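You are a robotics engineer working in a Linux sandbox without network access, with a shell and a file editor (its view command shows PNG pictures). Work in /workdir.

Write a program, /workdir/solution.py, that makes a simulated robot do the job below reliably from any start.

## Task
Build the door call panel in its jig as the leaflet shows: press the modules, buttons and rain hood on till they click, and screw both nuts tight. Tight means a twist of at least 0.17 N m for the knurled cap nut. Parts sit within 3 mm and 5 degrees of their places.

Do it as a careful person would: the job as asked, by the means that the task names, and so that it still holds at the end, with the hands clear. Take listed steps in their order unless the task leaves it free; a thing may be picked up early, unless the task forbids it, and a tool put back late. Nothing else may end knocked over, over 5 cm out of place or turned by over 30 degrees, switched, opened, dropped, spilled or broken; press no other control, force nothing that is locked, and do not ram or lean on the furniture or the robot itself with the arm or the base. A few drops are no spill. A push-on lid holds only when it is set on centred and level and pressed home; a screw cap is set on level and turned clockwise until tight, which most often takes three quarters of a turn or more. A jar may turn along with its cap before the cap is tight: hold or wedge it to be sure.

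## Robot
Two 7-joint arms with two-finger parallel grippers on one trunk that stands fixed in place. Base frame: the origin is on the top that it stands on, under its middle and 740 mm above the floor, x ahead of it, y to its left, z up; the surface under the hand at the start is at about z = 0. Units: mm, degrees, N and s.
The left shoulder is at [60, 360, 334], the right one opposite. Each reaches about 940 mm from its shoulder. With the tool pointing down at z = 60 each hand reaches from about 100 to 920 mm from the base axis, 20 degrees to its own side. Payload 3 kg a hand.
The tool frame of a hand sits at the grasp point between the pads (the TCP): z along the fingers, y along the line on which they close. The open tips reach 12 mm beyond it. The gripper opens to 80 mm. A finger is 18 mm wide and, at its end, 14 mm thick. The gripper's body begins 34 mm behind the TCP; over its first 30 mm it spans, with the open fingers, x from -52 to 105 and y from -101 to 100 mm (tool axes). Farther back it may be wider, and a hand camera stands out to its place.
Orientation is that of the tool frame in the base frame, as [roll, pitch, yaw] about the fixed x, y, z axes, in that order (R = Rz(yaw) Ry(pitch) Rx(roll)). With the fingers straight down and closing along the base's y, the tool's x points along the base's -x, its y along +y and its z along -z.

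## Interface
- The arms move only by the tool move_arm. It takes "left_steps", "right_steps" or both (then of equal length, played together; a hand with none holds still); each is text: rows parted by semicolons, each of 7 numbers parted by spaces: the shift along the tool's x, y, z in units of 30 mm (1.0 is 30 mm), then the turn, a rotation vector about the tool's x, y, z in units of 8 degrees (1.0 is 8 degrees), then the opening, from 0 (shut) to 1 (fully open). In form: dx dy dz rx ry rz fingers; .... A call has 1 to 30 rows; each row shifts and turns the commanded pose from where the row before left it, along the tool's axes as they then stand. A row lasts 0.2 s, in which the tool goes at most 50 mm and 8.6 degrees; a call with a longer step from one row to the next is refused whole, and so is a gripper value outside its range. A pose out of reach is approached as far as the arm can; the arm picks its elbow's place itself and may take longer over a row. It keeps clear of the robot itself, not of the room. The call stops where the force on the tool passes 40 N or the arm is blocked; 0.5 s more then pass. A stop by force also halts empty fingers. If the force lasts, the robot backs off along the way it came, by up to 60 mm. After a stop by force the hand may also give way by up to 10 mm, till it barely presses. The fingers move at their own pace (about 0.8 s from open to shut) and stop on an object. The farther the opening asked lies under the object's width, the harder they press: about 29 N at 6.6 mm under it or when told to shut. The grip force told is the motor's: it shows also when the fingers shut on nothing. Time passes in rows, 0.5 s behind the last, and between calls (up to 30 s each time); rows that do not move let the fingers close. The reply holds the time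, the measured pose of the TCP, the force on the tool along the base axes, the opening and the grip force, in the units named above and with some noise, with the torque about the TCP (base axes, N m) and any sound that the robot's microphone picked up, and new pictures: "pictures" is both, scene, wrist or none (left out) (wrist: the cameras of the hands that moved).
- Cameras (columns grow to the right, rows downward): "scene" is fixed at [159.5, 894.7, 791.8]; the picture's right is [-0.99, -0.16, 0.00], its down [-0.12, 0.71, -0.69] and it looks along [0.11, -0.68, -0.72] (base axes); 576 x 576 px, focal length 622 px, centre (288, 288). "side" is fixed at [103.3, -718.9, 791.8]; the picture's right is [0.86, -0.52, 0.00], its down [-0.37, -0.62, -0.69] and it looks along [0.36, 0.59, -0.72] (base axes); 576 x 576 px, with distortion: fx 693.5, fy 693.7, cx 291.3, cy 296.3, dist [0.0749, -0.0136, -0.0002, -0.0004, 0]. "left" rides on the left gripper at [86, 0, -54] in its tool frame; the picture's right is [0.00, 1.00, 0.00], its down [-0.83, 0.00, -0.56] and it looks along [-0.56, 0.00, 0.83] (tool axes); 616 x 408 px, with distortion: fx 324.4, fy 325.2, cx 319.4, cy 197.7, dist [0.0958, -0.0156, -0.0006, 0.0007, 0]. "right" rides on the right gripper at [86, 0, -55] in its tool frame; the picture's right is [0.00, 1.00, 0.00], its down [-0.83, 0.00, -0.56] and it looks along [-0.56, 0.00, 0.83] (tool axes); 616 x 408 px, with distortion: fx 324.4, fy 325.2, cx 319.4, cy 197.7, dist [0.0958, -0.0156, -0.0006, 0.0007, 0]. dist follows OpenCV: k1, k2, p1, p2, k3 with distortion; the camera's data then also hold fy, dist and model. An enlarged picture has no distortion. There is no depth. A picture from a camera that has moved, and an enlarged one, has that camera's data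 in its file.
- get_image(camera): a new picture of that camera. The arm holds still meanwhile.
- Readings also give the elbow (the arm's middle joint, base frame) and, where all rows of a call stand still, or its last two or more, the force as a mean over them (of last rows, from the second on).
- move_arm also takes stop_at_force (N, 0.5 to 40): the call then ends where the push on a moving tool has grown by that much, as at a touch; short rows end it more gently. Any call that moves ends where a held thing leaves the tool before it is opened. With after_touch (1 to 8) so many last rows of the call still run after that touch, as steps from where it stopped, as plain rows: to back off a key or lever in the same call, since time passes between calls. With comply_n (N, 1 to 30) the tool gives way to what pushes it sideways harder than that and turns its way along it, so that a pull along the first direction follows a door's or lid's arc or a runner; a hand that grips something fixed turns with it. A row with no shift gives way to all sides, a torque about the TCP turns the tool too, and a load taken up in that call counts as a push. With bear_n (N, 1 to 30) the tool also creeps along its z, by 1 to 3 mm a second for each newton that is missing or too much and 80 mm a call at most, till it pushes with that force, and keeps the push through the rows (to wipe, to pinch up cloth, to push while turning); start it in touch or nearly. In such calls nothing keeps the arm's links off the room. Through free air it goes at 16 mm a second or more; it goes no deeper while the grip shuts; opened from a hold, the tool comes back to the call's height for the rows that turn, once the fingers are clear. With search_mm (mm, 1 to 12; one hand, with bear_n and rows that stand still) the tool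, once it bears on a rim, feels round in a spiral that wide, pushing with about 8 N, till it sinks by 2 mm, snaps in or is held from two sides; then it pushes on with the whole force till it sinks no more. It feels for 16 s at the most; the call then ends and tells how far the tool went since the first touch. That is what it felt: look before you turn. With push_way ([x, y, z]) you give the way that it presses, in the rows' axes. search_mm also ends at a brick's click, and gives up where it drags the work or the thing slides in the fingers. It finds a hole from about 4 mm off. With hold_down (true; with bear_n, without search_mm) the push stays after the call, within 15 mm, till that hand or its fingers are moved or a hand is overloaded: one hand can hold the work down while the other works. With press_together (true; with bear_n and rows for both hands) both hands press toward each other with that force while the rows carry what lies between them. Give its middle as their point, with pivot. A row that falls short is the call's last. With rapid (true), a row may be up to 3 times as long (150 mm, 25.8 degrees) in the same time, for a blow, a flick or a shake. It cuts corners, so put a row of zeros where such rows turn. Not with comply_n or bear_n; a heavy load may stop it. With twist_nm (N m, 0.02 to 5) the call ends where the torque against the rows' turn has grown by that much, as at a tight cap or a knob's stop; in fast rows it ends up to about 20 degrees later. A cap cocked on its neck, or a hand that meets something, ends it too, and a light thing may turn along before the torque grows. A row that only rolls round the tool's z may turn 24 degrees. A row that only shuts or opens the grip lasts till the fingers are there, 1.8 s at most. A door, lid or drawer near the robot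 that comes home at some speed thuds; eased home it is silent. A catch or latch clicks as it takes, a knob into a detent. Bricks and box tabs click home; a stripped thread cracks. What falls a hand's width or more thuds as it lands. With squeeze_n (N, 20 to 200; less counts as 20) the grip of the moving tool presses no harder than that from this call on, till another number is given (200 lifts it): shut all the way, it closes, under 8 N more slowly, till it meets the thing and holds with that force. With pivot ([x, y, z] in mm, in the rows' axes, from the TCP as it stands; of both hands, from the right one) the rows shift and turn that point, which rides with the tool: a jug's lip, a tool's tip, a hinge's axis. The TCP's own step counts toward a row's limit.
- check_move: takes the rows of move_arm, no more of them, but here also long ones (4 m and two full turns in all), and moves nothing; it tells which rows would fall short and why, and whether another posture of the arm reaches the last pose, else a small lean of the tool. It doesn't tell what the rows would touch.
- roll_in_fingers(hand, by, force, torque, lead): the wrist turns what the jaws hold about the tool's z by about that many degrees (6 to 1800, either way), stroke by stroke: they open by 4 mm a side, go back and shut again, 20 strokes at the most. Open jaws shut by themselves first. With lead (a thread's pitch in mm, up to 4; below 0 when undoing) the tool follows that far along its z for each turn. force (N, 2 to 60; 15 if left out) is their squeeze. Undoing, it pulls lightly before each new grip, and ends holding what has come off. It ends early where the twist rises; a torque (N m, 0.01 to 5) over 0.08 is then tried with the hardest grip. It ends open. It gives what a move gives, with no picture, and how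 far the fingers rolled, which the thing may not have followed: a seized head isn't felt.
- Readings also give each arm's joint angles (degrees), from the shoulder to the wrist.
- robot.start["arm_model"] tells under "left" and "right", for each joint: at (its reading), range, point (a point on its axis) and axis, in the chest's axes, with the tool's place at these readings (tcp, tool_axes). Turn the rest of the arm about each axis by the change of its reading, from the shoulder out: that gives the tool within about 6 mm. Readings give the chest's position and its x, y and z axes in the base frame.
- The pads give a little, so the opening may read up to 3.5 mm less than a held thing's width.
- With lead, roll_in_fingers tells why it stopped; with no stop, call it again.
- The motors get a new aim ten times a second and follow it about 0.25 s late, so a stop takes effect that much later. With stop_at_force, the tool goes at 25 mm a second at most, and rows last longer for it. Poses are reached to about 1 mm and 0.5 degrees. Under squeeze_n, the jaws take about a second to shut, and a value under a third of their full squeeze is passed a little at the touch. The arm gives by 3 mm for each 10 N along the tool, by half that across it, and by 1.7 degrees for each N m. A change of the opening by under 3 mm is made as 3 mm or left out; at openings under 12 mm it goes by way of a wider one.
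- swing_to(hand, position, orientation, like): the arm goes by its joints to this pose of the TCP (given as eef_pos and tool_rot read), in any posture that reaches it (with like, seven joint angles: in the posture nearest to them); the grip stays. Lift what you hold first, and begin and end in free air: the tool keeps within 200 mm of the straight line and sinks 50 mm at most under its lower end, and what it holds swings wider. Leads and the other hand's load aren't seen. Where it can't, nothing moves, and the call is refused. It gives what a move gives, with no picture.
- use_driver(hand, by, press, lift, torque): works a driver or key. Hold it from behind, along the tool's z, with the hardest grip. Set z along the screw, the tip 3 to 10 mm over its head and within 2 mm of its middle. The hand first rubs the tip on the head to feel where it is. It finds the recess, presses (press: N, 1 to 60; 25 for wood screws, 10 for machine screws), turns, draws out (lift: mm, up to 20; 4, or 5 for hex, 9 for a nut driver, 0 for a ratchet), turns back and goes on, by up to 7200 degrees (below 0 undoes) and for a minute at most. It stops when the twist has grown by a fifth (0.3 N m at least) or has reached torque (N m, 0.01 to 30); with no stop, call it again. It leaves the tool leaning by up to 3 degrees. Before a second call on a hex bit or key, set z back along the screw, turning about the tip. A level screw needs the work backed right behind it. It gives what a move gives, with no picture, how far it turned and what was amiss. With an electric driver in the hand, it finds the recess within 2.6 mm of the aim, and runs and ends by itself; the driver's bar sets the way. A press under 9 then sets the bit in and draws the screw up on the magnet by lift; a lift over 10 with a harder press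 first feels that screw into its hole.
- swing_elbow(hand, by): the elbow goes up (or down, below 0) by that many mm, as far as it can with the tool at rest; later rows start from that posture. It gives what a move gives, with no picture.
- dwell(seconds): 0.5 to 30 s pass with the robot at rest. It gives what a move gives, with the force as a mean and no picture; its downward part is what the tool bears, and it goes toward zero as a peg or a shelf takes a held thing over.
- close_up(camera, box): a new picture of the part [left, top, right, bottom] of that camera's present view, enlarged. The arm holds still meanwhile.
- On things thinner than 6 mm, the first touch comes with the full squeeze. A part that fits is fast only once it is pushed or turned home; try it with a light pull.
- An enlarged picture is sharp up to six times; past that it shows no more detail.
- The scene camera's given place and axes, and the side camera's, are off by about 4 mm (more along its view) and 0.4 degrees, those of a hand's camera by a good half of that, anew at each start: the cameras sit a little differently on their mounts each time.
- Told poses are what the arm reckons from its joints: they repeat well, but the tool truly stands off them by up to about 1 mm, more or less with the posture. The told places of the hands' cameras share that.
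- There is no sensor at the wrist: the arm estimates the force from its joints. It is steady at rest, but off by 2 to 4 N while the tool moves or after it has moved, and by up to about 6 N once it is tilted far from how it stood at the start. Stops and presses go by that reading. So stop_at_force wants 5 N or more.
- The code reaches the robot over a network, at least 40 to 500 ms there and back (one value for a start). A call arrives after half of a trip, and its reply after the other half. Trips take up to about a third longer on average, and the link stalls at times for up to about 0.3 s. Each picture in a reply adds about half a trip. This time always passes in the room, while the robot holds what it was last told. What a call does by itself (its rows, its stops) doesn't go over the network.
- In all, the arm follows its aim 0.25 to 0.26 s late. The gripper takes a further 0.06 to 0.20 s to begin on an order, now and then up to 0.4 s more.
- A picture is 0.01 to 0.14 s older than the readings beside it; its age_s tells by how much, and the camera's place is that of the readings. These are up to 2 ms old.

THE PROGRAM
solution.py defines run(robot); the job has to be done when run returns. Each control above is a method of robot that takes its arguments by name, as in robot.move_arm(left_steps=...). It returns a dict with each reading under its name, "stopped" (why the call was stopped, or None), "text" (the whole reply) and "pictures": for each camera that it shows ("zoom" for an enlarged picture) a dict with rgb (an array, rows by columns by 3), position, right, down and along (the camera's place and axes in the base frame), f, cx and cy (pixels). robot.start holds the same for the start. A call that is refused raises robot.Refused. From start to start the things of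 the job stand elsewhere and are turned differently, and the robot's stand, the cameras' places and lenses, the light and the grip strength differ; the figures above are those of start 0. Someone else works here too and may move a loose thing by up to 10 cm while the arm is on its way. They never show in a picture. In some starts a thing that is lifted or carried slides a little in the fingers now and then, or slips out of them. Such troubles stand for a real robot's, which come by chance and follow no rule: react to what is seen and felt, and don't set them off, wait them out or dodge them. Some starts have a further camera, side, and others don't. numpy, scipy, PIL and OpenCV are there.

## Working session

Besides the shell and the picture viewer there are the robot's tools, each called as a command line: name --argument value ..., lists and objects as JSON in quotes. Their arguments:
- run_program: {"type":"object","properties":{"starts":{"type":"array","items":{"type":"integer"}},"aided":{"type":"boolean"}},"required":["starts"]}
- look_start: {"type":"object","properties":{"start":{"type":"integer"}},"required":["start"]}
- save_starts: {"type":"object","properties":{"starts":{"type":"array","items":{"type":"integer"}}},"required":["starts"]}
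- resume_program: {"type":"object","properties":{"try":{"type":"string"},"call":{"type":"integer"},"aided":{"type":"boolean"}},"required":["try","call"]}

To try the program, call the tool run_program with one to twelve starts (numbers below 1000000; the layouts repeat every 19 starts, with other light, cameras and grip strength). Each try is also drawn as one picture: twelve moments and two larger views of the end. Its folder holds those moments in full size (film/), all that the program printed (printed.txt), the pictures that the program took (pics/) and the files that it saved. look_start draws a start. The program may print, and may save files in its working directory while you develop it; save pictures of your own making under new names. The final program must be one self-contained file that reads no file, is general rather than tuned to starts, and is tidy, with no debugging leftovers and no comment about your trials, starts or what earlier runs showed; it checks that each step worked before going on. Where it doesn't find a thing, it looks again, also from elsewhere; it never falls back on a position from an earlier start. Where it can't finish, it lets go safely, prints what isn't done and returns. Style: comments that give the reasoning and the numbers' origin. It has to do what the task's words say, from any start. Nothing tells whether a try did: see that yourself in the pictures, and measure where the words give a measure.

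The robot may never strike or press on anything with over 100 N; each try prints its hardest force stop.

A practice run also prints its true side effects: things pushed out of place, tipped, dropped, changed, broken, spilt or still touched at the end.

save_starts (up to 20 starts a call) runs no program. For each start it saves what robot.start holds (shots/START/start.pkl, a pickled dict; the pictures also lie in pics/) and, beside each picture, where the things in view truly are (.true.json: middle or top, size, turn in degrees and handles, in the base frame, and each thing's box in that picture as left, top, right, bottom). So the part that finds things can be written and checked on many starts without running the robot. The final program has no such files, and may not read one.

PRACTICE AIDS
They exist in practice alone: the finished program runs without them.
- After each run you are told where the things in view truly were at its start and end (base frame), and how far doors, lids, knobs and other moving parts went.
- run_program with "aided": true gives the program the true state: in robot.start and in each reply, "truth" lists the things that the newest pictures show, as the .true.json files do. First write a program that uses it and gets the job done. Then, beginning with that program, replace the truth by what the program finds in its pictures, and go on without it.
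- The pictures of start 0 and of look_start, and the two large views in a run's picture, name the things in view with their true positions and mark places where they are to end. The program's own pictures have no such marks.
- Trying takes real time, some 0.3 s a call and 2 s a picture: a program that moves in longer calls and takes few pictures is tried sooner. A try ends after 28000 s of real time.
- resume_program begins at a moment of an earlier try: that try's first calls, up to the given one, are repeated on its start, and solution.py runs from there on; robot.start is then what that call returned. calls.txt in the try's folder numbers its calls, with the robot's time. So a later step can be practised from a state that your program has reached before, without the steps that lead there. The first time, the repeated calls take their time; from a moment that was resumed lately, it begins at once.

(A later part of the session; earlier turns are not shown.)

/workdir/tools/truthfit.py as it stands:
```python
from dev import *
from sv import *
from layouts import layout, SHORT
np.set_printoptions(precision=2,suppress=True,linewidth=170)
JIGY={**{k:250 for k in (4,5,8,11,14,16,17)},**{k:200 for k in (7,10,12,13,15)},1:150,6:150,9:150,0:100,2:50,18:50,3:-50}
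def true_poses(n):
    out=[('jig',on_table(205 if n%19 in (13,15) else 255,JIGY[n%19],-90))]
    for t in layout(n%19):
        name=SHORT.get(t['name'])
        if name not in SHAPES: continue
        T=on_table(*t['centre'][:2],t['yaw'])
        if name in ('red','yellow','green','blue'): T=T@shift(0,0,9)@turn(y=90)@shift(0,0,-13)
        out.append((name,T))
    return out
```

```bash
cd /workdir; cat src/70_job.py
```

```text
# ---------------------------------------------------------------------------------------------
# The job
# ---------------------------------------------------------------------------------------------

# The leaflet's steps: each part, its place along the panel and its height over the table.
STEPS = [('backplate', 0, 10), ('board', 0, 20),
         *[(kind, x, 21.6) for kind, (x, *_) in MODULES.items()],
         ('fascia', 0, 26), ('nut', -STUD_X, 45.5), ('nut', STUD_X, 45.5), ('hood', -117.5, 36.5)]
CLICKING = (*MODULES, 'hood')
SQUEEZE = 40        # N; enough to press a part home, and a nut slips in it before its thread suffers
MATCH = 0.45        # from close by, 0.6 and more of a shape's edges show; a wrong pose has under 0.4
THREAD = 6.5        # mm that a nut goes down its stud, at 1 mm a turn


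class Job:
    def __init__(self, robot):
        self.jig, self.parts = Thing('jig'), [Thing(*step) for step in STEPS]
        self.room = Room([self.jig, *self.parts])
        self.arms = left, right = [Arm(robot, name, self.room) for name in ('left', 'right')]
        left.other, right.other = right, left
        self.finder, self.planner = Finder(self.room, self.arms), Planner(self.room, self.arms)
        self.origin = None      # where the part in the hand was picked up

    # -- the panel --

    @property
    def built(self):
        """The parts that are on so far; they shift together within the jig's play."""
        return [part for part in self.parts if part.fitted] or [self.jig]

    def seat(self, part):
        base = self.built[0]
        return base.pose @ inverse(base.seat) @ part.seat

    def view_seat(self, arm, part):
        """Take a picture round a part's seat, and measure in it where the panel stands."""
        corners = box_corners(part.shape.bounds + [[[-45, 45], [-15, 15], [0, 0]]])
        view = arm.look(apply(self.seat(part), corners))
        built, base = self.built, self.built[0]
        places = [inverse(base.pose) @ thing.pose for thing in built]
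        panel = joined([(thing.shape, T) for thing, T in zip(built, places)])
        level = on_table(*base.pose[:2, 3], heading(base.pose[:3, 0])) @ base.seat
        error = 4 if base is self.jig else 1.2      # the jig has been seen from afar only
        pose, support = fit_pose(panel, level, [view], [error, error, 0.7, 0.05, 0.05, error / 4])
        if support < MATCH:
            raise Trouble('the panel does not look as it should')
        for thing, T in zip(built, places):
            thing.pose = pose @ T

    def check_seat(self, arm, part):
        """Measure a part that was just let go on its seat."""
        shape, target = part.shape, part.pose
        view = arm.look(apply(target, box_corners(shape.bounds + (-12, 12))))
        view.blockers += [thing.item for thing in self.built]
        tilt = 120 / shape.size.max()
        pose, support = fit_pose(shape, target, [view], [1, 1, 1, tilt, tilt, tilt])
        miss = np.linalg.norm(apply(pose, shape.corners) - apply(target, shape.corners), axis=1)
        if support < MATCH or miss.max() > 4.5:
            part.seated = False
            raise Trouble(f'the {part.kind} does not sit on its seat')
        if part is self.parts[0]:
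            part.pose = pose

    # -- carrying --

    def approach(self, arm, tool):
        self.planner.at = arm, tool
        arm.hover(tool)

    def take(self, part, move):
        """Look at a part from close by, and shut the fingers on it."""
        arm, shape = move.arm, part.shape
        arm.grip(move.width + JAW_ROOM)
        self.approach(arm, part.pose @ move.grasp)
        view = arm.look(apply(part.pose, box_corners(shape.bounds + (-12, 12))))
        view.blockers += self.room.known([part])
        pose, support = fit_pose(shape, part.pose, [view], lying(shape, 2.5))
        if support < MATCH:
            raise Trouble(f'the {part.kind} is not where it was')
        part.pose, tool = pose, pose @ move.grasp
        arm.move(shift(z=arm.aim[2, 3] - tool[2, 3]) @ tool)
        if arm.touch(tool, 12) and arm.aim[2, 3] > tool[2, 3] + 2:
            raise Trouble(f'the hand met something over the {part.kind}')
        arm.grip(0, squeeze_n=SQUEEZE)
        if not -3.5 < arm.read('opening') - move.width < 1.5:
            raise Trouble(f'the fingers did not close on the {part.kind} as planned')

    def pick(self, part, move):
        self.take(part, move)
        arm, self.origin = move.arm, part.pose
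        arm.load = Load(part, inverse(part.pose) @ arm.aim, move.width)
        part.lose()
        arm.rise(arm.aim)

    def view_load(self, arm):
        """Measure how the part sits in the fingers: the pads leave it free in their own plane."""
        part, grasp, _ = arm.load
        corners = apply(arm.pose @ inverse(grasp), box_corners(part.shape.bounds + (-8, 8)))
        view = arm.look(corners)
        pose, support = fit_pose(part.shape, arm.pose @ inverse(grasp), [view],
                                 [2, 0.3, 2, 0.7, 3, 0.7], arm.pose)
        if support < MATCH:
            raise Trouble(f'the {part.kind} does not show in the fingers as it should')
        arm.load = arm.load._replace(grasp=inverse(pose) @ arm.pose)
        return pose

    def lower(self, arm, target):
        """Lower the load to a pose till it touches; gives how far over that it stopped."""
        self.view_load(arm)
        tool = target @ arm.load.grasp
        arm.move(shift(z=max(arm.aim[2, 3] - tool[2, 3], 40)) @ tool)
        arm.touch(shift(z=-6) @ tool, 36)
        return arm.pose[2, 3] - tool[2, 3]

    def lay_down(self, arm, target, result):
        self.approach(arm, target @ arm.load.grasp)
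        if self.lower(arm, target) > 4:
            raise Trouble('something lies in the way on the table')
        part = arm.load.thing
        part.pose, part.score = result, SEEN
        arm.let_go()

    # -- fitting --

    def height_over(self, arm, target):
        """How far the load's highest end stands over its seat; infinite if it is beside it."""
        corners = box_corners(arm.load.thing.shape.bounds)
        off = apply(self.view_load(arm), corners) - apply(target, corners)
        return off[:, 2].max() if norm(off[:, :2].mean(0)) < 5 else np.inf

    def insert(self, arm, target):
        """Bring the load down onto its seat, and feel for that where the load hangs on a rim."""
        part = arm.load.thing
        # A module goes in to 2.5 mm over its seat; it hangs at 4 mm on its header's chamfer and at
        # 7 mm on its top. An end of a long part hangs at 6 mm or more.
        allowed = THREAD + 3 if part.kind == 'nut' else 3.5
        for attempt in range(3):
            self.lower(arm, target)
            height = self.height_over(arm, target)
            if part.kind == 'camera' and height > 6.3 and (part.tries < 3 or attempt):
                # Its top is square but its socket is oblong, so it may be a quarter turn off. Both
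                # ways get a plain try first, as feeling round would push it off the header.
                arm.load = arm.load._replace(grasp=turn(z=-90) @ arm.load.grasp)
                self.origin = self.origin @ turn(z=90)
                break
            if allowed < height < 15:
                arm.move(rest=4, bear_n=8, search_mm=2 + attempt, push_way=list(-arm.aim[2, :3]))
                height = self.height_over(arm, target)
            if height <= allowed:
                part.pose, part.score, part.seated, arm.load = target, 1.0, True, None
                return
            arm.rise(target @ arm.load.grasp)
        raise Trouble(f'the {part.kind} does not go onto its seat')

    def press(self, arm):
        """Press a push fit till it clicks. It takes up to 25 N; the arm gives 9 mm under 30 N."""
        arm.move(shift(z=-16) @ arm.aim, step=1.5, stop_at_force=30)
        return 'snap' in arm.sounds

    def free_turn(self, arm, stud, way):
        """The poses through which the hand can turn about a stud, clockwise or back."""
        q, poses = arm.joints, []
        for angle in range(10, 170, 10):
            tool = screwed(stud, way * angle) @ arm.aim
            q, reached = arm.chain.solve(tool[None], q, free=True)
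            if not reached[0] or arm.chain.slack(q)[0] < 4 or arm.self_gap(q)[0] < 0:
                break
            poses.append(tool)
        while poses and not arm.can(*poses):
            poses = poses[:-2]
        return poses

    def screw(self, arm, nut, move):
        """Turn a nut down stroke by stroke, till it has stopped the hand twice running."""
        stud, stops = nut.pose, 0
        for _ in range(60):
            start, poses = arm.aim, self.free_turn(arm, stud, 1)
            # A millimetre too deep gives the 3 N that make the thread catch.
            poses = [shift(z=-1 - i / 36) @ T for i, T in enumerate(poses)]
            stopped = arm.move(*poses, twist_nm=0.35)
            nut.turns += apart(start, arm.pose)[1] / 360
            stops = stops + 1 if stopped and nut.turns > THREAD - 1.5 else 0
            if stops == 2 or nut.turns > THREAD + 3:
                break
            arm.grip(move.width + JAW_ROOM)
            # The next grip is the planned one, centred on the nut where it now stands.
            yaw = heading(arm.aim[:3, 1]) - heading((stud @ move.grasp)[:3, 1])
            arm.move(stud @ shift(z=max(THREAD - 0.5 - nut.turns, 0)) @ turn(z=yaw) @ move.grasp)
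            arm.move(*self.free_turn(arm, stud, -1))
            arm.grip(0, squeeze_n=SQUEEZE)
            if abs(arm.read('opening') - move.width) > 3:
                nut.seated = False
                break
        return stops == 2

    def fit(self, part, move):
        """Take a part to its seat, unless it lies there already, and fix it there."""
        arm = move.arm
        arm.sounds = ''
        if part.seated:
            self.take(part, move)
        else:
            # The arm's errors change with its posture, so the seat is measured in the one that counts.
            symmetry = inverse(self.seat(part)) @ move.target
            arm.grip(move.width + JAW_ROOM)
            self.approach(arm, move.target @ move.grasp)
            self.view_seat(arm, part)
            target = self.seat(part) @ symmetry
            self.pick(part, move)
            self.approach(arm, target @ arm.load.grasp)
            part.tries, part.turns = part.tries + 1, 0.0
            self.insert(arm, target)
        if part.kind == 'nut':
            fixed = self.screw(arm, part, move)
        else:
            fixed = part.kind not in CLICKING or self.press(arm)
        arm.let_go()
        self.check_seat(arm, part)
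        if not fixed:
            raise Trouble(f'the {part.kind} is not fast yet')
        part.fitted = True

    # -- the whole --

    def recover(self, part):
        """Put back what is held, and lift the hands clear."""
        self.planner.failures.append(self.planner.at)
        for arm in self.arms:
            if arm.load:
                with contextlib.suppress(Trouble):
                    arm.rise(arm.aim)
                    self.lay_down(arm, self.origin, self.origin)
                    return
            if arm.load:
                with contextlib.suppress(Trouble):
                    arm.touch(shift(z=-arm.aim[2, 3]) @ arm.aim, 0)
                part.lose(arm.aim[:3, 3])
            if arm.aim[2, 3] < 90:
                arm.let_go()
        if part.pose is not None and not part.seated:
            part.lose()

    def advance(self, part):
        """Make one move with a part: to its seat, or to a spot for a new grip."""
        move = self.planner.plan(part, self.seat(part))
        if move.arm is None:
            raise Trouble(f'no way is found to move the {part.kind}')
        if move.result is None:
            self.fit(part, move)
        else:
            self.pick(part, move)
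            self.lay_down(move.arm, move.target, move.result)

    def explore(self):
        for arm in self.arms:
            # The leaflet stands 265 mm high, from x = 500 on.
            up = shift(z=420 - arm.aim[2, 3]) @ arm.aim
            arm.move(shift(z=np.clip(350 - arm.aim[2, 3], 0, 100)) @ arm.aim,
                     shift(x=min(0, 520 - up[0, 3])) @ up)
        self.finder.survey()
        if self.jig.pose is None and not self.finder.seek(self.jig):
            raise Trouble('the jig is not found')
        self.jig.seated = True

    def build(self):
        for part in self.parts:
            for _ in range(6):
                if part.fitted:
                    break
                if part.pose is None and not self.finder.seek(part):
                    raise Trouble(f'the {part.kind} is not found')
                try:
                    self.advance(part)
                except Trouble as trouble:
                    print(f'Trying again: {trouble}.')
                    self.recover(part)
            else:
                raise Trouble(f'the {part.kind} could not be fitted')


def run(robot):
    job = Job(robot)
    try:
        job.explore()
        job.build()
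    except Trouble as trouble:
        print(f'Giving up: {trouble}.')
    left = [part.kind for part in job.parts if not part.fitted]
    print(f'Not done: {", ".join(left)}.' if left else 'The panel is built.')
```

```bash
cd /workdir; cat src/65_grasp.py
```

```text
# ---------------------------------------------------------------------------------------------
# Choosing the arm, the grasp, and a spot for a change of grip. Costs add up; 1 is a mild drawback.
# ---------------------------------------------------------------------------------------------

MOST_LEAN = 45      # beyond it the gripper's body meets the table

Grasps = collections.namedtuple('Grasps', 'poses widths costs ways')
# The part is let go at the target and comes to rest at the result, which is None for its seat.
Move = collections.namedtuple('Move', 'cost arm grasp width target result')
NO_MOVE = Move(np.inf, *[None] * 5)


@functools.lru_cache(maxsize=None)
def grasps(shape):
    """Every way to pinch a shape, as poses of the tool in its frame; `ways` numbers their turns."""
    pad = np.array([(x, 0, z) for x in np.linspace(-8, 8, 9) for z in np.linspace(-5, 11, 9)])
    rows, flips = [], (np.eye(4), turn(z=180))
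    turns = shape.symmetries[:(len(shape.symmetries) + 1) // 2]     # the flips give the other half
    for way, (S, (axis, box, offsets, cost), lean) in enumerate(
            itertools.product(turns, shape.pinches, range(0, 360, 15))):
        onto_axis = turn(x=90 * (axis == 'z'), z=90 * (axis == 'x'))
        frame = S @ shift(*box.mean(0)) @ onto_axis
        half = np.abs((box[1] - box[0]) @ onto_axis[:3, :3]) / 2
        R = turn(y=lean) @ DOWN
        back = -R[:3, 2]
        for offset in offsets:
            # The fingers come along a ray through this point, and reach so deep past the surface.
            point = offset * np.eye(3)[np.abs(R[:3, 0]).argmax()]
            surface = ((half - np.sign(back) * point) / (np.abs(back) + 1e-9)).min()
            for depth in range(4, 20, 2):
                T = shift(*(point + back * (surface + TIP - depth))) @ R
                share = (np.abs(apply(T, pad)) <= half).all(1).mean()     # of the pad, that bears
                if share > 0.15:
                    total = cost + 4 * (1 - share) ** 2 + 2 * abs(offset) / shape.size[:2].max()
                    rows += [(frame @ T @ F, 2 * half[1], total, 2 * way + i) for i, F in enumerate(flips)]
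    return Grasps(*map(np.array, zip(*rows)))


def lean_costs(tools, most):
    """The fingers have to close about level, and should point about straight down."""
    lean = np.degrees(np.arccos(-tools[:, 2, 2].clip(-1, 1)))
    return np.where((lean > most + 3) | (np.abs(tools[:, 2, 1]) > 0.2), np.inf, (lean / most) ** 2)


def screwed(stud, angle):
    """A clockwise turn about a stud's axis."""
    return stud @ turn(z=-angle) @ inverse(stud)


class Planner:
    def __init__(self, room, arms):
        self.room, self.arms = room, arms
        self.failures = []      # (arm, tool pose) where something went wrong
        self.at = None          # the same for where the work is going on
        self.obstacles, self.rated = None, {}       # kept while one plan is made

    def room_costs(self, thing, pose, wanted, picking):
        """What the wanted grasps cost on a thing at a pose, where the hand has under 5 mm of room."""
        G = grasps(thing.shape)
        costs = self.rated.setdefault((pose.tobytes(), picking), np.full(len(wanted), np.nan))
        wanted = wanted & np.isnan(costs)
        obstacles = self.obstacles
        if picking:
            obstacles = np.vstack([obstacles, spheres(apply(pose, thing.shape.bulk), 0)])
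        for width in np.unique(G.widths[wanted]):
            index = np.flatnonzero(wanted & (G.widths == width))
            boxes = hand_boxes(width + JAW_ROOM) if picking else hand_boxes(width, JAW_ROOM)
            # The gripper's body is known less well than its fingers.
            gaps = np.minimum(*[self.room.box_gaps(part, pose @ G.poses[index], obstacles, 0, 5)
                                for part in (boxes[:6], boxes[6:] + (-3, 3))])
            costs[index] = np.where(gaps < 0.8, np.inf, (5 - gaps) ** 2 / 6)
        return np.nan_to_num(costs, nan=np.inf, posinf=np.inf)

    def reach_costs(self, arm, tools, stud=None):
        """What the postures cost. A nut needs a good first turn on its stud before it is let go."""
        q, costs = arm.postures(tools)
        free = np.isfinite(costs)
        for angle in () if stud is None else (30, 60, 90, 120):
            further, cost = arm.postures(screwed(stud, angle) @ tools)
            free &= np.isfinite(cost) & (np.abs(further - q).max(1) < angle + 40)
            costs += np.where(free, cost / 6, 180 / angle)
        for other, T in filter(None, self.failures):
            off = inverse(T) @ tools
            near = (np.linalg.norm(off[:, :3, 3], axis=1) < 30) & (np.trace(off, axis1=1, axis2=2) > 3.9)
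            costs += 1.5 * (near & (other is arm))
        return costs

    def moves(self, thing, pose, ends, most_lean, stud=None):
        """The ways for one arm to take a thing from a pose to some (target, result), best first."""
        G, targets = grasps(thing.shape), np.array([target for target, _ in ends])
        leans = np.array([lean_costs(T @ G.poses, most_lean) for T in targets])
        picks = G.costs + lean_costs(pose @ G.poses, MOST_LEAN)
        picks[np.isinf(leans).all(0)] = np.inf
        picks += self.room_costs(thing, pose, np.isfinite(picks), True)
        rows = []
        for t, T in enumerate(targets):
            costs = picks + leans[t]
            costs += self.room_costs(thing, T, np.isfinite(costs), False)
            for way in np.unique(G.ways[np.isfinite(costs)]):
                g = np.where(G.ways == way, costs, np.inf).argmin()
                rows.append((costs[g], g, t))
        if not rows:
            return []
        costs, g, t = map(np.array, zip(*rows))
        found, (unique, spread) = [], np.unique(g, return_inverse=True)
        for arm in self.arms:
            totals = costs + self.reach_costs(arm, pose @ G.poses[unique])[spread]
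            index = np.flatnonzero(np.isfinite(totals))
            if not len(index):
                continue
            totals[index] += self.reach_costs(arm, targets[t[index]] @ G.poses[g[index]], stud)
            found += [Move(totals[i], arm, G.poses[g[i]], G.widths[g[i]], *ends[t[i]])
                      for i in np.flatnonzero(np.isfinite(totals))]
        return sorted(found, key=lambda move: move.cost)

    def to_seat(self, thing, pose, seat):
        ends = [(pose, None)] if thing.seated else [(seat @ S, None) for S in thing.shape.symmetries]
        return next(iter(self.moves(thing, pose, ends, 30, seat if thing.kind == 'nut' else None)), NO_MOVE)

    def spots(self, pose, seat):
        """Free spots on the mat, apart from each other, the handiest first."""
        cells = GROUND[::4, ::4].reshape(-1, 3)
        cells = cells[((cells[:, :2] > self.room.mat[0] + 120) & (cells[:, :2] < self.room.mat[1] - 120)).all(1)]
        obstacles = np.vstack([self.obstacles, self.arms[0].body()])
        obstacles = obstacles[obstacles[:, 2] < 200]
        free = cKDTree(obstacles[obstacles[:, 3] == 0, :2]).query(cells[:, :2])[0]
        for x, y, _, radius in obstacles[obstacles[:, 3] > 0]:
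            free = np.minimum(free, np.hypot(*(cells[:, :2] - (x, y)).T) - radius)

        def stretch(arm, points):
            """With the tool down an arm reaches from 300 to 790 mm round its base."""
            way = np.linalg.norm((points - arm.chain.shoulder)[..., :2], axis=-1)
            return np.square(np.maximum(np.abs(way - 540) - 100, 0) / 100)

        costs = np.maximum(90 - free, 0) / 20 + np.linalg.norm(cells - pose[:3, 3], axis=1) / 300
        for end in (pose[:3, 3], seat[:3, 3]):
            costs += np.min([stretch(arm, cells) + stretch(arm, end) for arm in self.arms], axis=0)
        costs[free < 40] = np.inf
        while np.isfinite(costs).any():
            spot = cells[costs.argmin()]
            yield spot
            costs[np.linalg.norm(cells - spot, axis=1) < 70] = np.inf

    def to_table(self, thing, pose, spot, rest):
        """The best moves that lay a thing down at a spot, one for each way that it may face.

        A small part that has to be turned over may be set down 15 degrees short, on one edge; it
        tips back only from 35 degrees on, so it falls into place as the fingers open.
        """
        shape, ends = thing.shape, []
        level = np.array([on_table(*spot[:2], yaw) @ rest for yaw in range(0, 360, 30)])
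        gaps = self.room.box_gaps(shape.bounds, level, self.obstacles, -99, 15)
        tilts = [np.eye(4)]
        if abs(pose[2, :3] @ rest[2, :3]) < 0.5 and not shape.is_long:
            tilts.append(turn(*(15 * np.cross(pose[2, :3], rest[2, :3]))))
        for result, tilt in itertools.product(level[gaps >= 15], tilts):
            edge = shape.corners[apply(result @ tilt, shape.corners)[:, 2].argmin()]
            edge = edge + (shape.middle - edge) * np.abs(rotvec(tilt)) / 15
            ends.append((result @ shift(*edge) @ tilt @ shift(*-edge), result))
        best = {}
        for move in self.moves(thing, pose, ends, MOST_LEAN) if ends else []:
            best.setdefault(move.result.tobytes(), move)
        return list(best.values())

    def plan(self, thing, seat):
        self.obstacles, self.rated = self.room.obstacles([thing]), {}
        return self.best_move(thing, thing.pose, seat, True)

    def best_move(self, thing, pose, seat, detours):
        """The next move that brings a part nearer to its seat, at the cost of all that remain.

        That is straight to the seat, or upright onto the table for a new grip. Where it is hemmed
        in or upside down, it first has to be laid somewhere else, or on its side.
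        """
        best = self.to_seat(thing, pose, seat)
        if best.cost < 5 or thing.seated:
            return best
        upright, *others = thing.shape.rests
        for count, spot in enumerate(itertools.islice(self.spots(pose, seat), 10)):
            if count > 1 and best.arm or count > 3 and not seen:
                break
            moves = self.to_table(thing, pose, spot, upright)
            seen = moves or count and seen
            for move in moves[:2]:
                cost = move.cost + 2 + self.to_seat(thing, move.result, seat).cost
                best = move._replace(cost=cost) if cost < best.cost else best
        if best.arm or not detours:
            return best
        for spot in itertools.islice(self.spots(pose, seat), 5):
            moves = [move for rest in others if rest[2, 2] > -0.5
                     for move in self.to_table(thing, pose, spot, rest)]
            for move in sorted(moves, key=lambda move: move.cost)[:3]:
                onward = self.best_move(thing, move.result, seat, False)
                if onward.arm:
                    return move._replace(cost=move.cost + 2 + onward.cost)
        return best
```

```bash
cd /workdir; cat src/50_chain.py src/55_room.py src/68_finder.py
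```

```text
# ---------------------------------------------------------------------------------------------
# The robot's kinematics and bulk. Obstacles are rows of (x, y, z, radius).
# ---------------------------------------------------------------------------------------------

DOWN = turn(y=180)      # fingers down, closing along y
TIP = 12.0              # how far the fingertips reach beyond the TCP


def spheres(points, radius):
    points = np.asarray(points, float)
    return np.concatenate([points, np.broadcast_to(radius, points.shape[:-1])[..., None]], -1)


def hand_boxes(gap, stroke=0.0):
    """The hand as boxes in the tool frame, n x 3 x (low, high). The first six are the fingers,
    on their way from a gap to one that is wider by the stroke; the last is the wrist."""
    g, h = gap / 2, (gap + stroke) / 2
    finger = [(9, h + 14, -6, TIP), (10.5, h + 20, -12, -6), (11, h + 27, -34, -12)]
    boxes = [[(-x, x), sorted((g * side, y * side)), (z0, z1)]
             for x, y, z0, z1 in finger for side in (-1, 1)]
    return np.array(boxes + [
        [(-20, 20), (-102, 102), (-100, -34)], [(-32, 32), (-82, 82), (-100, -60)],     # body
        [(0, 108), (-22, 22), (-90, -60)], [(77, 98), (-22, 22), (-60, -47)],           # camera
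        [(-53, 0), (-16, 16), (-80, -42)], [(-50, 50), (-50, 50), (-170, -100)]])       # plug, wrist


def box_corners(boxes):
    return np.array([corner for box in boxes for corner in itertools.product(*box)])


def box_distance(boxes, points):
    """Distance of each point from the nearest box; 0 inside one."""
    outside = np.abs(points[..., None, :] - boxes.mean(2)) - np.ptp(boxes, axis=2) / 2
    return np.sqrt(np.square(np.maximum(outside, 0)).sum(-1).min(-1))


def sphere_gap(own, others):
    """The least gap between each set of own spheres (n x m x 4) and the others (k x 4)."""
    if not len(others):
        return np.full(len(own), np.inf)
    gaps = cdist(own[..., :3].reshape(-1, 3), others[:, :3]) - others[:, 3]
    return (gaps.min(1).reshape(own.shape[:2]) - own[..., 3]).min(1)


class Chain:
    """One arm, built from robot.start['arm_model']. All methods take many postures at once."""

    def __init__(self, model, chest):
        self.at = np.array(model['at'])
        self.low, self.high = np.array(model['range']).T
        self.points = np.array(model['point']) + chest
        self.axes = np.array(model['axis']) / np.linalg.norm(model['axis'], axis=1)[:, None]
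        self.tool = shift(*(np.array(model['tcp']) + chest))
        self.tool[:3, :3] = Rotation.from_matrix(np.array(model['tool_axes']).T).as_matrix()
        self.shoulder = self.points[0]
        self.cross = np.cross(np.eye(3), self.axes[:, None])

    def forward(self, q):
        """Tool poses, and the joints' points and axes."""
        angle = np.radians(np.atleast_2d(q) - self.at)[..., None, None]
        T = np.tile(np.eye(4), (len(angle), 1, 1))
        R, p = T[:, :3, :3], T[:, :3, 3]
        points, axes = [], []
        for i, K in enumerate(self.cross):
            points.append(R @ self.points[i] + p)
            axes.append(R @ self.axes[i])
            R = R @ (np.eye(3) + np.sin(angle[:, i]) * K + (1 - np.cos(angle[:, i])) * K @ K)
            p = points[-1] - R @ self.points[i]
        T[:, :3, :3], T[:, :3, 3] = R, p
        return T @ self.tool, np.stack(points, 1), np.stack(axes, 1)

    def solve(self, targets, seeds, free=False):
        """Damped Newton steps from the seeds; gives the postures and which reach their target.

        The third joint keeps its value, which settles the elbow; with `free` all seven move as
        little as they can, as they do under move_arm. The last joint may wind without end here.
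        """
        low, high = np.r_[self.low[:6] + 3, -np.inf], np.r_[self.high[:6] - 3, np.inf]
        q = np.array(seeds, float, ndmin=2)
        for _ in range(25):
            T, points, axes = self.forward(q)
            # A turn is weighed as the way it makes 250 mm out, about the hand's length.
            error = np.hstack([targets[..., :3, 3] - T[:, :3, 3], 250 * Rotation.from_matrix(
                targets[..., :3, :3] @ T[:, :3, :3].transpose(0, 2, 1)).as_rotvec()])
            miss = np.linalg.norm(error, axis=1)
            if miss.max() < 0.3:
                break
            J = np.concatenate([np.cross(axes, T[:, None, :3, 3] - points), 250 * axes], 2)
            J[:, 2] *= free
            step = J @ np.linalg.solve(J.transpose(0, 2, 1) @ J + 30 * np.eye(6), error[..., None])
            step = np.degrees(step[..., 0])
            step /= np.maximum(np.abs(step).max(1, keepdims=True) / 30, 1)
            q = np.clip(q + step, low, high)
        return q, miss < 1.0

    def natural(self, targets, elbow=0.0):
        """Postures with the elbow up and the wrist unflipped, and which of them exist."""
        wrist = targets[:, :3, 3] - 210 * targets[:, :3, 2] - self.shoulder
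        q = np.tile([0.0, 10, elbow, 125, 0, 45, 0], (len(targets), 1))
        q[:, 0] = np.degrees(np.arctan2(wrist[:, 1], wrist[:, 0])) * self.axes[0, 2] - elbow
        T, _, axes = self.forward(q)
        rest = Rotation.from_matrix(targets[:, :3, :3] @ T[:, :3, :3].transpose(0, 2, 1)).as_quat()
        q[:, 6] = 2 * np.degrees(np.arctan2((rest[:, :3] * axes[:, 6]).sum(1), rest[:, 3]))
        q, reached = self.solve(targets, q)
        middle = (self.low[6] + self.high[6]) / 2
        q[:, 6] = (q[:, 6] - middle + 180) % 360 - 180 + middle
        return q, reached & (self.slack(q) > 2) & (np.abs(q[:, 4]) < 125)

    def slack(self, q):
        """Degrees to the nearest joint's end."""
        return np.minimum(q - self.low, self.high - q).min(-1)

    def links(self, q):
        """Spheres round the shoulder and upper arm (first 5), elbow, forearm and wrist."""
        T, points, axes = self.forward(q)
        shoulder, upper, elbow, wrist = (points[:, i] for i in (1, 2, 3, 5))
        tcp, back = T[:, :3, 3], -T[:, :3, 2]
        # The forearm passes the wrist on one side, along the sixth axis.
        centres, radii = zip(
            (shoulder - 78 * axes[:, 1], 54), (shoulder + 78 * axes[:, 1], 54),
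            *[(shoulder + t * (upper - shoulder), 62) for t in (0.25, 0.5, 0.75)],
            (elbow - 50 * axes[:, 3], 62), (elbow + 50 * axes[:, 3], 62),
            *[(elbow + t * (wrist - elbow) + side * axes[:, 5], radius)
              for t, side, radius in ((0.4, 0, 62), (0.7, 60, 42), (1, 82, 48), (1, 0, 55))],
            *[(tcp + way * back, radius) for way, radius in ((237, 49), (190, 52), (130, 44))])
        return spheres(np.stack(centres, 1), np.array(radii))


# ---------------------------------------------------------------------------------------------
# What is known of the room
# ---------------------------------------------------------------------------------------------

class Thing:
    def __init__(self, kind, x=0.0, z=0.0):
        self.kind, self.shape = kind, SHAPES[kind]
        self.seat = shift(x, 0, z)              # its place in the panel, from the jig's underside
        self.pose, self.score = None, 0.0       # where it lies, and how well it was seen there
        self.last_seen = None                   # where to look first when it is lost
        self.seated = False                     # whether it lies on its seat, loose or not
        self.fitted = False                     # whether it is part of the panel
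        self.tries = 0                          # how often it was taken to its seat
        self.turns = 0.0                        # how far it was screwed on

    @property
    def item(self):
        return self.shape, self.pose

    @property
    def middle(self):
        return apply(self.pose, self.shape.middle)

    def lose(self, place=None):
        self.last_seen = self.middle if place is None else place
        self.pose, self.score, self.seated = None, 0.0, False


CELL = 5
GROUND = np.stack(np.meshgrid(np.arange(-150, 900, CELL), np.arange(-800, 1000, CELL), 0.0,
                              indexing='ij'), -1)[:, :, 0]


def on_ground(view, mask):
    """A mask of pixels, carried over to the cells of the ground."""
    uv = view.project(GROUND)
    return (sample(mask.astype(np.uint8), uv.round()) > 0) & view.inside(uv)


class Room:
    def __init__(self, things):
        self.things = things
        self.leaflet = Thing('leaflet')
        self.clutter = np.zeros((0, 4))
        self.mat = np.array([[-150, -800], [900, 1000]])
        # Till the table has been seen, the hands stay high and come no nearer to the wall.
        self.floor, self.wall = 290.0, 720.0

    def known(self, without=()):
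        return [t.item for t in (*self.things, self.leaflet)
                if t.pose is not None and t not in without]

    def unexplained(self, view, *without):
        """The pixels over the mat that show neither it, nor the robot, nor a known thing."""
        mask = (view.paints[..., 0] < 0.3) & ~view.hidden & ~view.covered(self.known(without), 3)
        v, u = np.nonzero(mask)
        places = view.ground(np.c_[u, v])[:, :2]
        mask[v, u] = ((places > self.mat[0]) & (places < self.mat[1])).all(1)
        return cv2.morphologyEx(mask.astype(np.uint8), cv2.MORPH_OPEN, np.ones((2, 2)))

    def chart_mat(self, views):
        """Find the mat's edges, and the leaflet from the bare mat round its foot."""
        bare = np.any([on_ground(v, (v.paints[..., 0] > 0.5) & ~v.hidden) for v in views], axis=0)
        labels, _ = ndimage.label(ndimage.binary_opening(bare, iterations=2))
        cells = GROUND[labels == np.bincount(labels[labels > 0]).argmax()][:, :2]
        self.mat = np.percentile(cells, [0.7, 99.9], axis=0)
        # The table ends 40 mm beyond the mat, and the wall stands right behind it.
        self.floor, self.wall = 45.0, self.mat[1, 0] + 35

        x, y = np.mgrid[-300:301:CELL, -300:301:CELL]
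        best = (0.4, None)
        for yaw in range(-130, -49, 2):     # the leaflet faces the robot, more or less
            along, back, _ = apply(turn(z=-yaw), np.stack([x, y, 0 * x], -1)).transpose(2, 0, 1)
            outside = np.maximum(np.abs(along) - 210, -96.5 - back)
            inner, outer = (outside < 0) & (back < -20), (outside > 0) & (outside < 25) & (back < 0)
            merit = cv2.filter2D(bare.astype(np.float32), -1, outer / outer.sum() - 4 * inner / inner.sum(),
                                 borderType=cv2.BORDER_CONSTANT)
            # The mat's own far edge looks much the same from the front.
            merit[GROUND[..., 0] > self.mat[1, 0] + 40] = 0
            if merit.max() > best[0]:
                best = merit.max(), on_table(*GROUND.reshape(-1, 3)[merit.argmax(), :2], yaw)
        if best[1] is not None:
            self.leaflet.pose, _ = fit_pose(self.leaflet.shape, best[1], views, [4, 4, 0.5, 0.1, 0.1, 1])
        return bare

    def chart_clutter(self, views, bare):
        """Whatever else stands on the mat counts as 80 mm high, more than a tub or a carton."""
        foreign = np.any([on_ground(view, self.unexplained(view)) for view in views], axis=0)
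        cells = GROUND[::2, ::2][ndimage.binary_opening(foreign & ~bare, iterations=2)[::2, ::2]]
        self.clutter = spheres(np.vstack([cells + [0, 0, z] for z in (10, 30, 50, 70)]), 10)

    def obstacles(self, without=()):
        return np.vstack([self.clutter, *[spheres(apply(T, shape.bulk), 0)
                                          for shape, T in self.known(without)]])

    def link_gap(self, links):
        tall = self.obstacles()
        gap = sphere_gap(links, tall[tall[:, 2] > 60])
        return np.minimum.reduce([gap, (links[..., 2] - links[..., 3]).min(1),
                                  self.wall - (links[..., 0] + links[..., 3]).max(1)])

    def box_gaps(self, boxes, poses, obstacles, floor, enough):
        """How far some boxes keep off obstacles, floor and wall at each pose, up to `enough`."""
        corners = box_corners(boxes) @ poses[:, :3, :3].transpose(0, 2, 1) + poses[:, None, :3, 3]
        lows, highs = corners.min(1), corners.max(1)
        gaps = np.minimum(lows[:, 2] - floor, self.wall - highs[:, 0]).clip(max=enough)

        def within(points, low, high):
            reach = enough + points[:, 3:]
            return points[((points[:, :3] > low - reach) & (points[:, :3] < high + reach)).all(1)]

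        obstacles = within(obstacles, lows.min(0), highs.max(0))
        for i in np.flatnonzero(gaps > 0) if len(obstacles) else ():
            near = within(obstacles, lows[i], highs[i])
            if not len(near):
                continue
            near[:, :3] = apply(inverse(poses[i]), near[:, :3])
            near = within(near, boxes[..., 0].min(0), boxes[..., 1].max(0))
            gaps[i] = (box_distance(boxes, near[:, :3]) - near[:, 3]).min(initial=gaps[i])
        return gaps

    def travel_gap(self, poses, gap, load):
        """How far the hand and its load keep off the room at each of the tool's poses."""
        bulk = [(hand_boxes(load.width if load else gap), poses)]
        if load:
            bulk.append((load.thing.shape.bounds, poses @ inverse(load.grasp)))
        obstacles = self.obstacles()
        return np.min([self.box_gaps(*b, obstacles, self.floor, 20) for b in bulk], axis=0)


# ---------------------------------------------------------------------------------------------
# Finding the things
# ---------------------------------------------------------------------------------------------

SEEN = 0.42     # a right match scores 0.5 and more, a wrong one mostly under 0.35


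class Finder:
    def __init__(self, room, arms):
        self.room, self.arms = room, arms

    def overlook(self, x, y, z):
        """Bring a camera to a point, looking about straight down; gives its arm."""
        # The picture's long side should run along the table's depth, and each arm keep to its side.
        yaws = np.arange(0, 360, 30)
        turns = np.array([turn(z=yaw) @ turn(y=26) @ DOWN for yaw in yaws])
        options = []
        for arm, side in zip(self.arms, (1, -1)):
            tools = np.array([shift(*([x, y, z] - (T @ arm.camera)[:3, 3])) @ T for T in turns])
            postures, costs = arm.postures(tools)
            costs += 2 + side * (2 * np.sin(np.radians(yaws)) - (y - 50) / 100)
            costs[self.room.travel_gap(tools, arm.gap, None) < 15] = np.inf
            options += zip(costs, [arm] * len(yaws), postures, tools)
        for cost, arm, q, tool in sorted(options, key=lambda option: option[0])[:4]:
            if np.isfinite(cost):
                with contextlib.suppress(Trouble):
                    arm.travel(q, tool)
                    arm.grip(80)
                    return arm
        raise Trouble('no camera can be brought there')

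    def whole_view(self, arm):
        """A picture of all that the hand sees; the first one also calibrates its camera."""
        if arm.mat is None:
            view = arm.look()
            camera, support = fit_mount(view)
            if support > 0.6:
                arm.camera, arm.mat = camera, view.mat
        return arm.look()

    def missing(self, is_long):
        return [t for t in self.room.things if t.pose is None and t.shape.is_long == is_long]

    def find_long(self, views, rests):
        for thing in self.missing(True):
            for view in views:
                cells = ndimage.binary_dilation(on_ground(view, self.room.unexplained(view, thing)), iterations=2)
                spots = GROUND[::2, ::2][cells[::2, ::2]]
                for score, _, pose in identify(view, [thing.kind], spots, 10, rests)[:1]:
                    if score > max(thing.score, SEEN):
                        thing.pose, thing.score = pose, score

    def patches(self, view):
        """Corners of the ground round each unexplained patch that could be a small part or two."""
        count, labels = cv2.connectedComponents(cv2.morphologyEx(
            self.room.unexplained(view), cv2.MORPH_CLOSE, np.ones((5, 5))))
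        found = []
        for label in range(1, count):
            uv = np.argwhere(labels == label)[:, ::-1]
            places = view.ground(uv, 10)
            low, high = places.min(0), places.max(0)
            area = len(uv) * (norm(low - view.eye) / view.f) ** 2
            # A nut covers 400 square mm, the hood up to 4000.
            if area > 150 and norm(high - low) < 170 and view.inside(uv, 3).all():
                found.append((low, high))
        return sorted(found, key=lambda corners: norm(sum(corners) / 2 - view.eye))

    def find_small(self, arm, view):
        tried = []
        while self.missing(False):
            fresh = [(low, high) for low, high in self.patches(view)
                     if all(norm(low - a) + norm(high - b) > 15 for a, b in tried)]
            if not fresh:
                return
            tried.append(fresh[0])
            middle, half = sum(fresh[0]) / 2, np.maximum((fresh[0][1] - fresh[0][0]) / 2 - 15, 15)
            zoom = arm.look(middle + np.outer((-1, 1), [*half[:2] + 30, 0]))
            spots = middle[:2] + np.mgrid[-half[0]:half[0] + 1:5, -half[1]:half[1] + 1:5].reshape(2, -1).T
            loose = [t for t in self.room.things if not t.seated and not t.shape.is_long]
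            for score, kind, pose in identify(zoom, dict.fromkeys(t.kind for t in loose), spots, 5):
                # A part that was taken for this one elsewhere, but less surely, counts as unknown again.
                thing = min((t for t in loose if t.kind == kind), key=lambda t: t.score)
                if score > max(thing.score, SEEN):
                    thing.pose, thing.score = pose, score
                    break

    def scan(self, x, y, z):
        """Look down from a point: forget the loose things that are gone, and find missing ones."""
        arm = self.overlook(x, y, z)
        view = self.whole_view(arm)
        for thing in self.room.things:
            if thing.pose is not None and not thing.seated:
                if paint_scores(view, paint_template(thing.shape, thing.pose, 0), thing.pose[None]) < 0.22:
                    thing.lose()
        self.find_long([view], slice(None))
        self.find_small(arm, view)

    def survey(self, dx=0, dy=0):
        """Chart the whole table from four points, 520 mm up; each sees 600 mm of its width."""
        points = [(350 + dx, y + dy, 520) for y in (590, 220, -450, -110)]
        views = [self.whole_view(self.overlook(*point)) for point in points]
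        bare = self.room.chart_mat(views)
        self.find_long(views, slice(1))
        for point in points[::-1]:
            if self.missing(False) or self.missing(True):
                self.scan(*point)
        self.room.chart_clutter(views, bare)

    def seek(self, thing):
        """Look for a thing round where it was last, and then all over the table."""
        looks = [functools.partial(self.survey, *offset) for offset in ((-80, 90), (70, -90))]
        if thing.last_seen is not None:
            x, y, _ = thing.last_seen.clip((230, -600, 0), (480, 700, 0))
            looks[:0] = [functools.partial(self.scan, x + dx, y + dy, 430)
                         for dx, dy in ((0, 0), (70, -110), (-40, 110))]
        for look in looks:
            with contextlib.suppress(Trouble):
                look()
            if thing.pose is not None:
                return True
        return False
```

```bash
cd /workdir; cat tools/dry.py; cat tools/dbg.py; cat tools/res.py; cat tools/lg.sh
```

```text
"""Dry run of planning and routes on a kinematic stand-in: dry.py N.. | dry.py RUN CALL"""
import sys,time,pickle
from truthfit import *
np.set_printoptions(precision=1, suppress=True, linewidth=200)
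class Fake:
    class Refused(Exception): pass
    def __init__(s,n):
        s.start=pickle.load(open('/workdir/shots/%d/start.pkl'%(n%19),'rb')); s.r={k:v for k,v in s.start.items() if k not in('pictures',)}; s.r['stopped']=None; s.r['text']=''; s.swings=0
    def put(s,a,q):
        T=a.chain.forward(q)[0][0]; n=a.name; s.r=dict(s.r)
        s.r[n+'_joint angles']=list(np.ravel(q)); s.r[n+'_eef_pos']=T[:3,3]; s.r[n+'_tool_rot']=Rotation.from_matrix(T[:3,:3]).as_euler('xyz',degrees=True); return s.r
    def swing_to(s,hand,position,orientation,like):
        s.swings+=1; return s.put(s.arms[hand],np.array(like))
    def check_move(s,**k): return {'text':''}
    def move_arm(s,**k):
        n='left' if 'left_steps' in k else 'right'; a=s.arms[n]; q=np.array(s.r[n+'_joint angles']); T=a.chain.forward(q)[0][0]
        for row in k[n+'_steps'].split(';'):
            v=np.array(row.split(),float); T=T@shift(*v[:3]*30)@turn(*v[3:6]*8); q,ok=a.chain.solve(T[None],q,free=True)
        s.put(a,q); s.r[n+'_opening']=max(v[6]*80,getattr(s,'width',0)); return s.r
def make(n):
    r=Fake(n); job=Job(r); r.arms={a.name:a for a in job.arms}; room=job.room
    room.floor=45; room.wall=780-50*(n%19 in (13,15)); room.mat=np.array([[-45,-650],[room.wall-35,850]])
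    for k,T in true_poses(n):
        t=room.leaflet if k=='leaflet' else next(t for t in room.things if t.kind==k and t.pose is None)
        t.pose=T
    job.jig.seated=True
    for a in job.arms: a.reply=r.put(a,PARKED); a.aim=a.pose
    for a in job.arms: a.reply=r.r
    return r,job
def restore(job,st):
    r=job.room
    for t,d in zip((*r.things,r.leaflet),st['things']): vars(t).update(d)
    vars(r).update(st['room'])
def lean(T): return round(math.copysign(math.degrees(math.acos(min(1,-T[2,2]))),T[2,0]))
def step(r,job,t,m):
    a=m.arm; r.width=0; a.grip(m.width+JAW_ROOM); stage='seat'
    try:
        if m.result is None: job.approach(a,m.target@m.grasp)
        stage='pick'; job.approach(a,t.pose@m.grasp); a.move(t.pose@m.grasp); r.width=m.width; a.grip(0)
        old=t.pose; a.load=Load(t,m.grasp,m.width); t.pose=None; a.rise(a.aim); stage='carry'
        job.approach(a,m.target@m.grasp); a.move(m.target@m.grasp); t.pose=m.target if m.result is None else m.result; a.let_go(); r.width=0
        t.fitted=t.seated=m.result is None
    except Trouble as e:
        job.planner.failures.append(job.planner.at)
        if a.load: t.pose=old; a.let_go()
        return '%s: %s'%(stage,e)
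def play(n,r,job):
    out=[]; t00=time.process_time()
    for t in job.parts:
        for k in range(6):
            if t.fitted: break
            m=job.planner.plan(t,job.seat(t))
            if m.arm is None: out.append('%s NOPLAN'%t.kind); break
            d='%s %s %.1f w%d l%d/%d%s'%(t.kind[:3],m.arm.name[0],m.cost,m.width,lean(t.pose@m.grasp),lean(m.target@m.grasp),'' if m.result is None else '>(%d,%d)'%tuple(m.result[:2,3]))
            e=step(r,job,t,m)
            if e or m.cost>(5 if m.result is None else 9): out.append(d+(' !!'+e if e else ''))
        if not t.fitted: t.pose=job.seat(t); t.fitted=t.seated=True; out.append(t.kind+' FAILED')
    print(n,'T%d'%(time.process_time()-t00),'sw%d'%r.swings,' | '.join(out),flush=True)
if __name__=='__main__':
    if '_' in sys.argv[1]:
        n=int(sys.argv[1].split('start')[1]); r,job=make(n); restore(job,pickle.load(open('/workdir/runs/%s/state_%04d.pkl'%(sys.argv[1],int(sys.argv[2])),'rb'))); play(n,r,job)
    else:
        for n in map(int,sys.argv[1:]): play(n,*make(n))


# ---- development logging ----
import os, sys, time
np.set_printoptions(precision=2, suppress=True, linewidth=200)
_S = dict(n=0, t=0.0, calls=0, robot=None, truth=None)
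_LOG = open('log.txt', 'w', buffering=1)
def log(*a): print('%4d %6.1f' % (_S['calls'], _S['t']), *a, file=_LOG)
def ypr(T): return ' '.join('%.1f' % v for v in np.r_[T[:3, 3], Rotation.from_matrix(T[:3, :3]).as_euler('xyz', degrees=True)])
def vec(v): return '[' + ' '.join('%.2f' % x for x in v) + ']'
def _wrap(owner, name, after):
    old = owner[name] if isinstance(owner, dict) else getattr(owner, name)
    def new(*a, **k):
        r = old(*a, **k); after(r, *a, **k); return r
    owner.__setitem__(name, new) if isinstance(owner, dict) else setattr(owner, name, new)
def _save(view, items, tag):
    im = view.rgb.copy()
    for shape, T in items:
        for u, v in view.project(apply(T, shape.points[view.visible(shape, T)])):
            cv2.circle(im, (int(u * 16), int(v * 16)), 10, (255, 0, 255), -1, cv2.LINE_AA, 4)
    name = 'o%04d_%s.jpg' % (_S['calls'], tag); cv2.imwrite(name, im[..., ::-1], [cv2.IMWRITE_JPEG_QUALITY, 88])
def _kind(shape): return next((k for k, s in SHAPES.items() if s is shape), 'panel')
def _fit(r, shape, guess, views, freedom, axes=np.eye(4)):
    f = sys._getframe(2); who = f.f_code.co_name
    if who == 'confirm': return
    d = difference(guess, r[0]); R = axes[:3, :3]
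    log('  fit', who, _kind(shape), 'sup %.2f' % r[1], 'by', vec(np.r_[d[:3] @ R, d[3:] @ R]), '' if who in ('view_load', 'fit_mount') else ypr(r[0]))
    _save(views[0], [(shape, r[0])], who + '_' + _kind(shape))
_wrap(globals(), 'fit_pose', _fit)
def _confirm(r, view, shape, guess):
    if sys._getframe(2).f_code.co_name == 'identify': return
    log('  confirm', _kind(shape), 'score %.2f paint %.2f' % (r[0], paint_scores(view, paint_template(shape, r[1], 4), r[1][None])[0]), 'by', vec(difference(guess, r[1])), ypr(r[1])); _save(view, [(shape, r[1])], 'confirm_' + _kind(shape))
_wrap(globals(), 'confirm', _confirm)
def _identify(r, view, kinds, spots, pitch, *a):
    second = next((e for e in r if e[1] != r[0][1]), None) if r else None
    log('  identify', len(spots), '%.2f %s %s' % (r[0][0], r[0][1], ypr(r[0][2])) if r else list(kinds), '| %.2f %s' % second[:2] if second else '')
    if r and (pitch < 10 or r[0][0] > .4): _save(view, [(SHAPES[r[0][1]], r[0][2])], 'id_' + r[0][1])
_wrap(globals(), 'identify', _identify)
def _lean(T): return round(math.copysign(math.degrees(math.acos(min(1, -T[2, 2]))), T[2, 0]))
def _plan(m, self, thing, seat):
    log('PLAN', thing.kind, 'cpu %.0f' % time.process_time(), *([] if m.arm is None else [m.arm.name, 'cost %.1f w %.0f lean %d/%d' % (m.cost, m.width, _lean(thing.pose @ m.grasp), _lean(m.target @ m.grasp)), 'G', ypr(m.grasp), '->', 'seat' if m.result is None else ypr(m.result)]))
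_wrap(Planner, 'plan', _plan)
def _down(r, self, arm, target):
    c = box_corners(arm.load.thing.shape.bounds); off = apply(arm.pose @ inverse(arm.load.grasp), c) - apply(target, c)
    log('  down' if r < 3.5 else '  HIGH', arm.load.thing.kind, 'mean', vec(off.mean(0)), 'max %.1f' % off[:, 2].max())
_wrap(Job, 'height_over', _down)
_wrap(Job, 'lower', lambda r, self, arm, target: log('  lower %.2f' % r))
_wrap(Arm, 'random_route', lambda r, self, a, b, n: log('  random_route', self.name, None if r is None else len(r), a.round(), b.round(), n))
_note = Arm.note
def note(self, reply):
    _S['t'] = reply['time']
    extra = [l[:130] for l in reply['text'].split('\n') if not l.startswith(('left_', 'right_', 'chest', 'time', 'stops so')) and 'joints allow' not in l and 'changed by as much' not in l]
    f = sys._getframe(2); who = f.f_code.co_name
    if who == 'look' or who == 'touch' and not extra[1:] and 'heard' not in reply['text']: pass
    elif extra or reply['stopped'] or who == 'grip' and self.gap == 0 and f.f_back.f_code.co_name != 'screw':
        n = self.name
        log('   ', who, n[0], 'z %.1f' % reply[n + '_eef_pos'][2], 'F', reply[n + '_contact_force'], 'M', reply[n + '_moment'], 'o', reply[n + '_opening'], reply[n + '_grip_force'], 'STOP' if reply['stopped'] else '', *extra)
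    _note(self, reply)
Arm.note = note
def _ti(self, *a): Exception.__init__(self, *a); log('TROUBLE', *a)
Trouble.__init__ = _ti
class Spy:
    def __init__(self, robot):
        self._r = robot
        if 'left' not in (robot.start.get('pictures') or {}) or 'right' not in robot.start['pictures']:
            pics = {n: robot.get_image(camera=n)['pictures'][n] for n in ('left', 'right')}
            self.start = {**robot.start, 'pictures': pics}
    def __getattr__(self, k):
        v = getattr(self._r, k)
        if k in ('start', 'Refused'): return v
        def call(**kw):
            _S['calls'] += 1
            try: r = v(**kw)
            except self._r.Refused as e:
                log('REFUSED', k, str(e)[:100], np.round(kw.get('like', 0), 0), 'from', _S.get('q', {}).get(kw.get('hand')), 'other', _S.get('q', {}).get({'left': 'right', 'right': 'left'}.get(kw.get('hand')))); raise
            if 'left_joint angles' in r: _S['q'] = {n: np.round(r[n + '_joint angles']) for n in ('left', 'right')}
            if k == 'dwell': _S['last'] = r
            if k == 'close_up' and 'last' in _S:
                n, l = kw['camera'], _S['last']; T = shift(*l[n + '_eef_pos']); T[:3, :3] = Rotation.from_euler('xyz', l[n + '_tool_rot'], degrees=True).as_matrix()
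                print(n, _S['calls'], *apply(inverse(T), r['pictures']['zoom']['position']).round(2), file=open('mounts.txt', 'a'))
            if r.get('truth'): _S['truth'] = r['truth']
            return r
        return call
def _truth(r, self, arm, part, *a):
    for t in _S['truth'] or []:
        if part.kind in t['name'] and norm(np.array(t['centre']) - part.middle) < 30: log('  truth', t['name'], t['centre'], t['yaw'], t.get('tilt'), 'mine', vec(part.middle), '%.1f' % heading(part.pose[:3, 0]))
_wrap(Job, 'check_seat', _truth)
import pickle, base64
def _dump(job):
    r = job.room
    st = dict(things=[{k: v for k, v in vars(t).items() if k != 'shape'} for t in (*r.things, r.leaflet)], room={k: v for k, v in vars(r).items() if k not in ('things', 'leaflet')},
              arms=[dict(mat=a.mat, aim=a.aim, gap=a.gap, camera=a.camera) for a in job.arms])
    pickle.dump(st, open('state_%04d.pkl' % _S['calls'], 'wb'))
def _restore(job, st):
    r = job.room
    for t, d in zip((*r.things, r.leaflet), st['things']): vars(t).update(d)
    vars(r).update(st['room'])
    for a, d in zip(job.arms, st['arms']): vars(a).update(d)
_advance = Job.advance
def advance(self, part): _dump(self); return _advance(self, part)
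Job.advance = advance
_run = run
_print = print
def print(*a, **k):
    if k or not str(a[0]).startswith('Trying'): _print(*a, **k)
def run(robot):
    _run(Spy(robot)); log('END cpu %.0f' % time.process_time())
"""res.py RUN CALL [extra.py]: build solution.py to go on from the state saved at that call."""
import sys, base64, subprocess
run, call = sys.argv[1], int(sys.argv[2])
b = base64.b64encode(open('/workdir/runs/%s/state_%04d.pkl' % (run, call), 'rb').read()).decode()
open('/tmp/res_tail.py', 'w').write('''
_STATE = pickle.loads(base64.b64decode(%r))
_S['calls'] = %d
Job.explore = lambda self: _restore(self, _STATE)
''' % (b, call))
subprocess.run(['/workdir/tools/mk2.sh', 'tools/dbg.py', '/tmp/res_tail.py', *sys.argv[3:]])
#!/bin/sh
# lg.sh RUN [from-pattern]: the log without the routine lines
grep -v "identify\|chart_mat\|fit_mount\|fit view_load\|  grip \|  lower" /workdir/runs/$1/log.txt | sed -n "/${2:-PLAN}/,\$p" | cut -c1-${W:-150} | sed 's/  */ /g'
```

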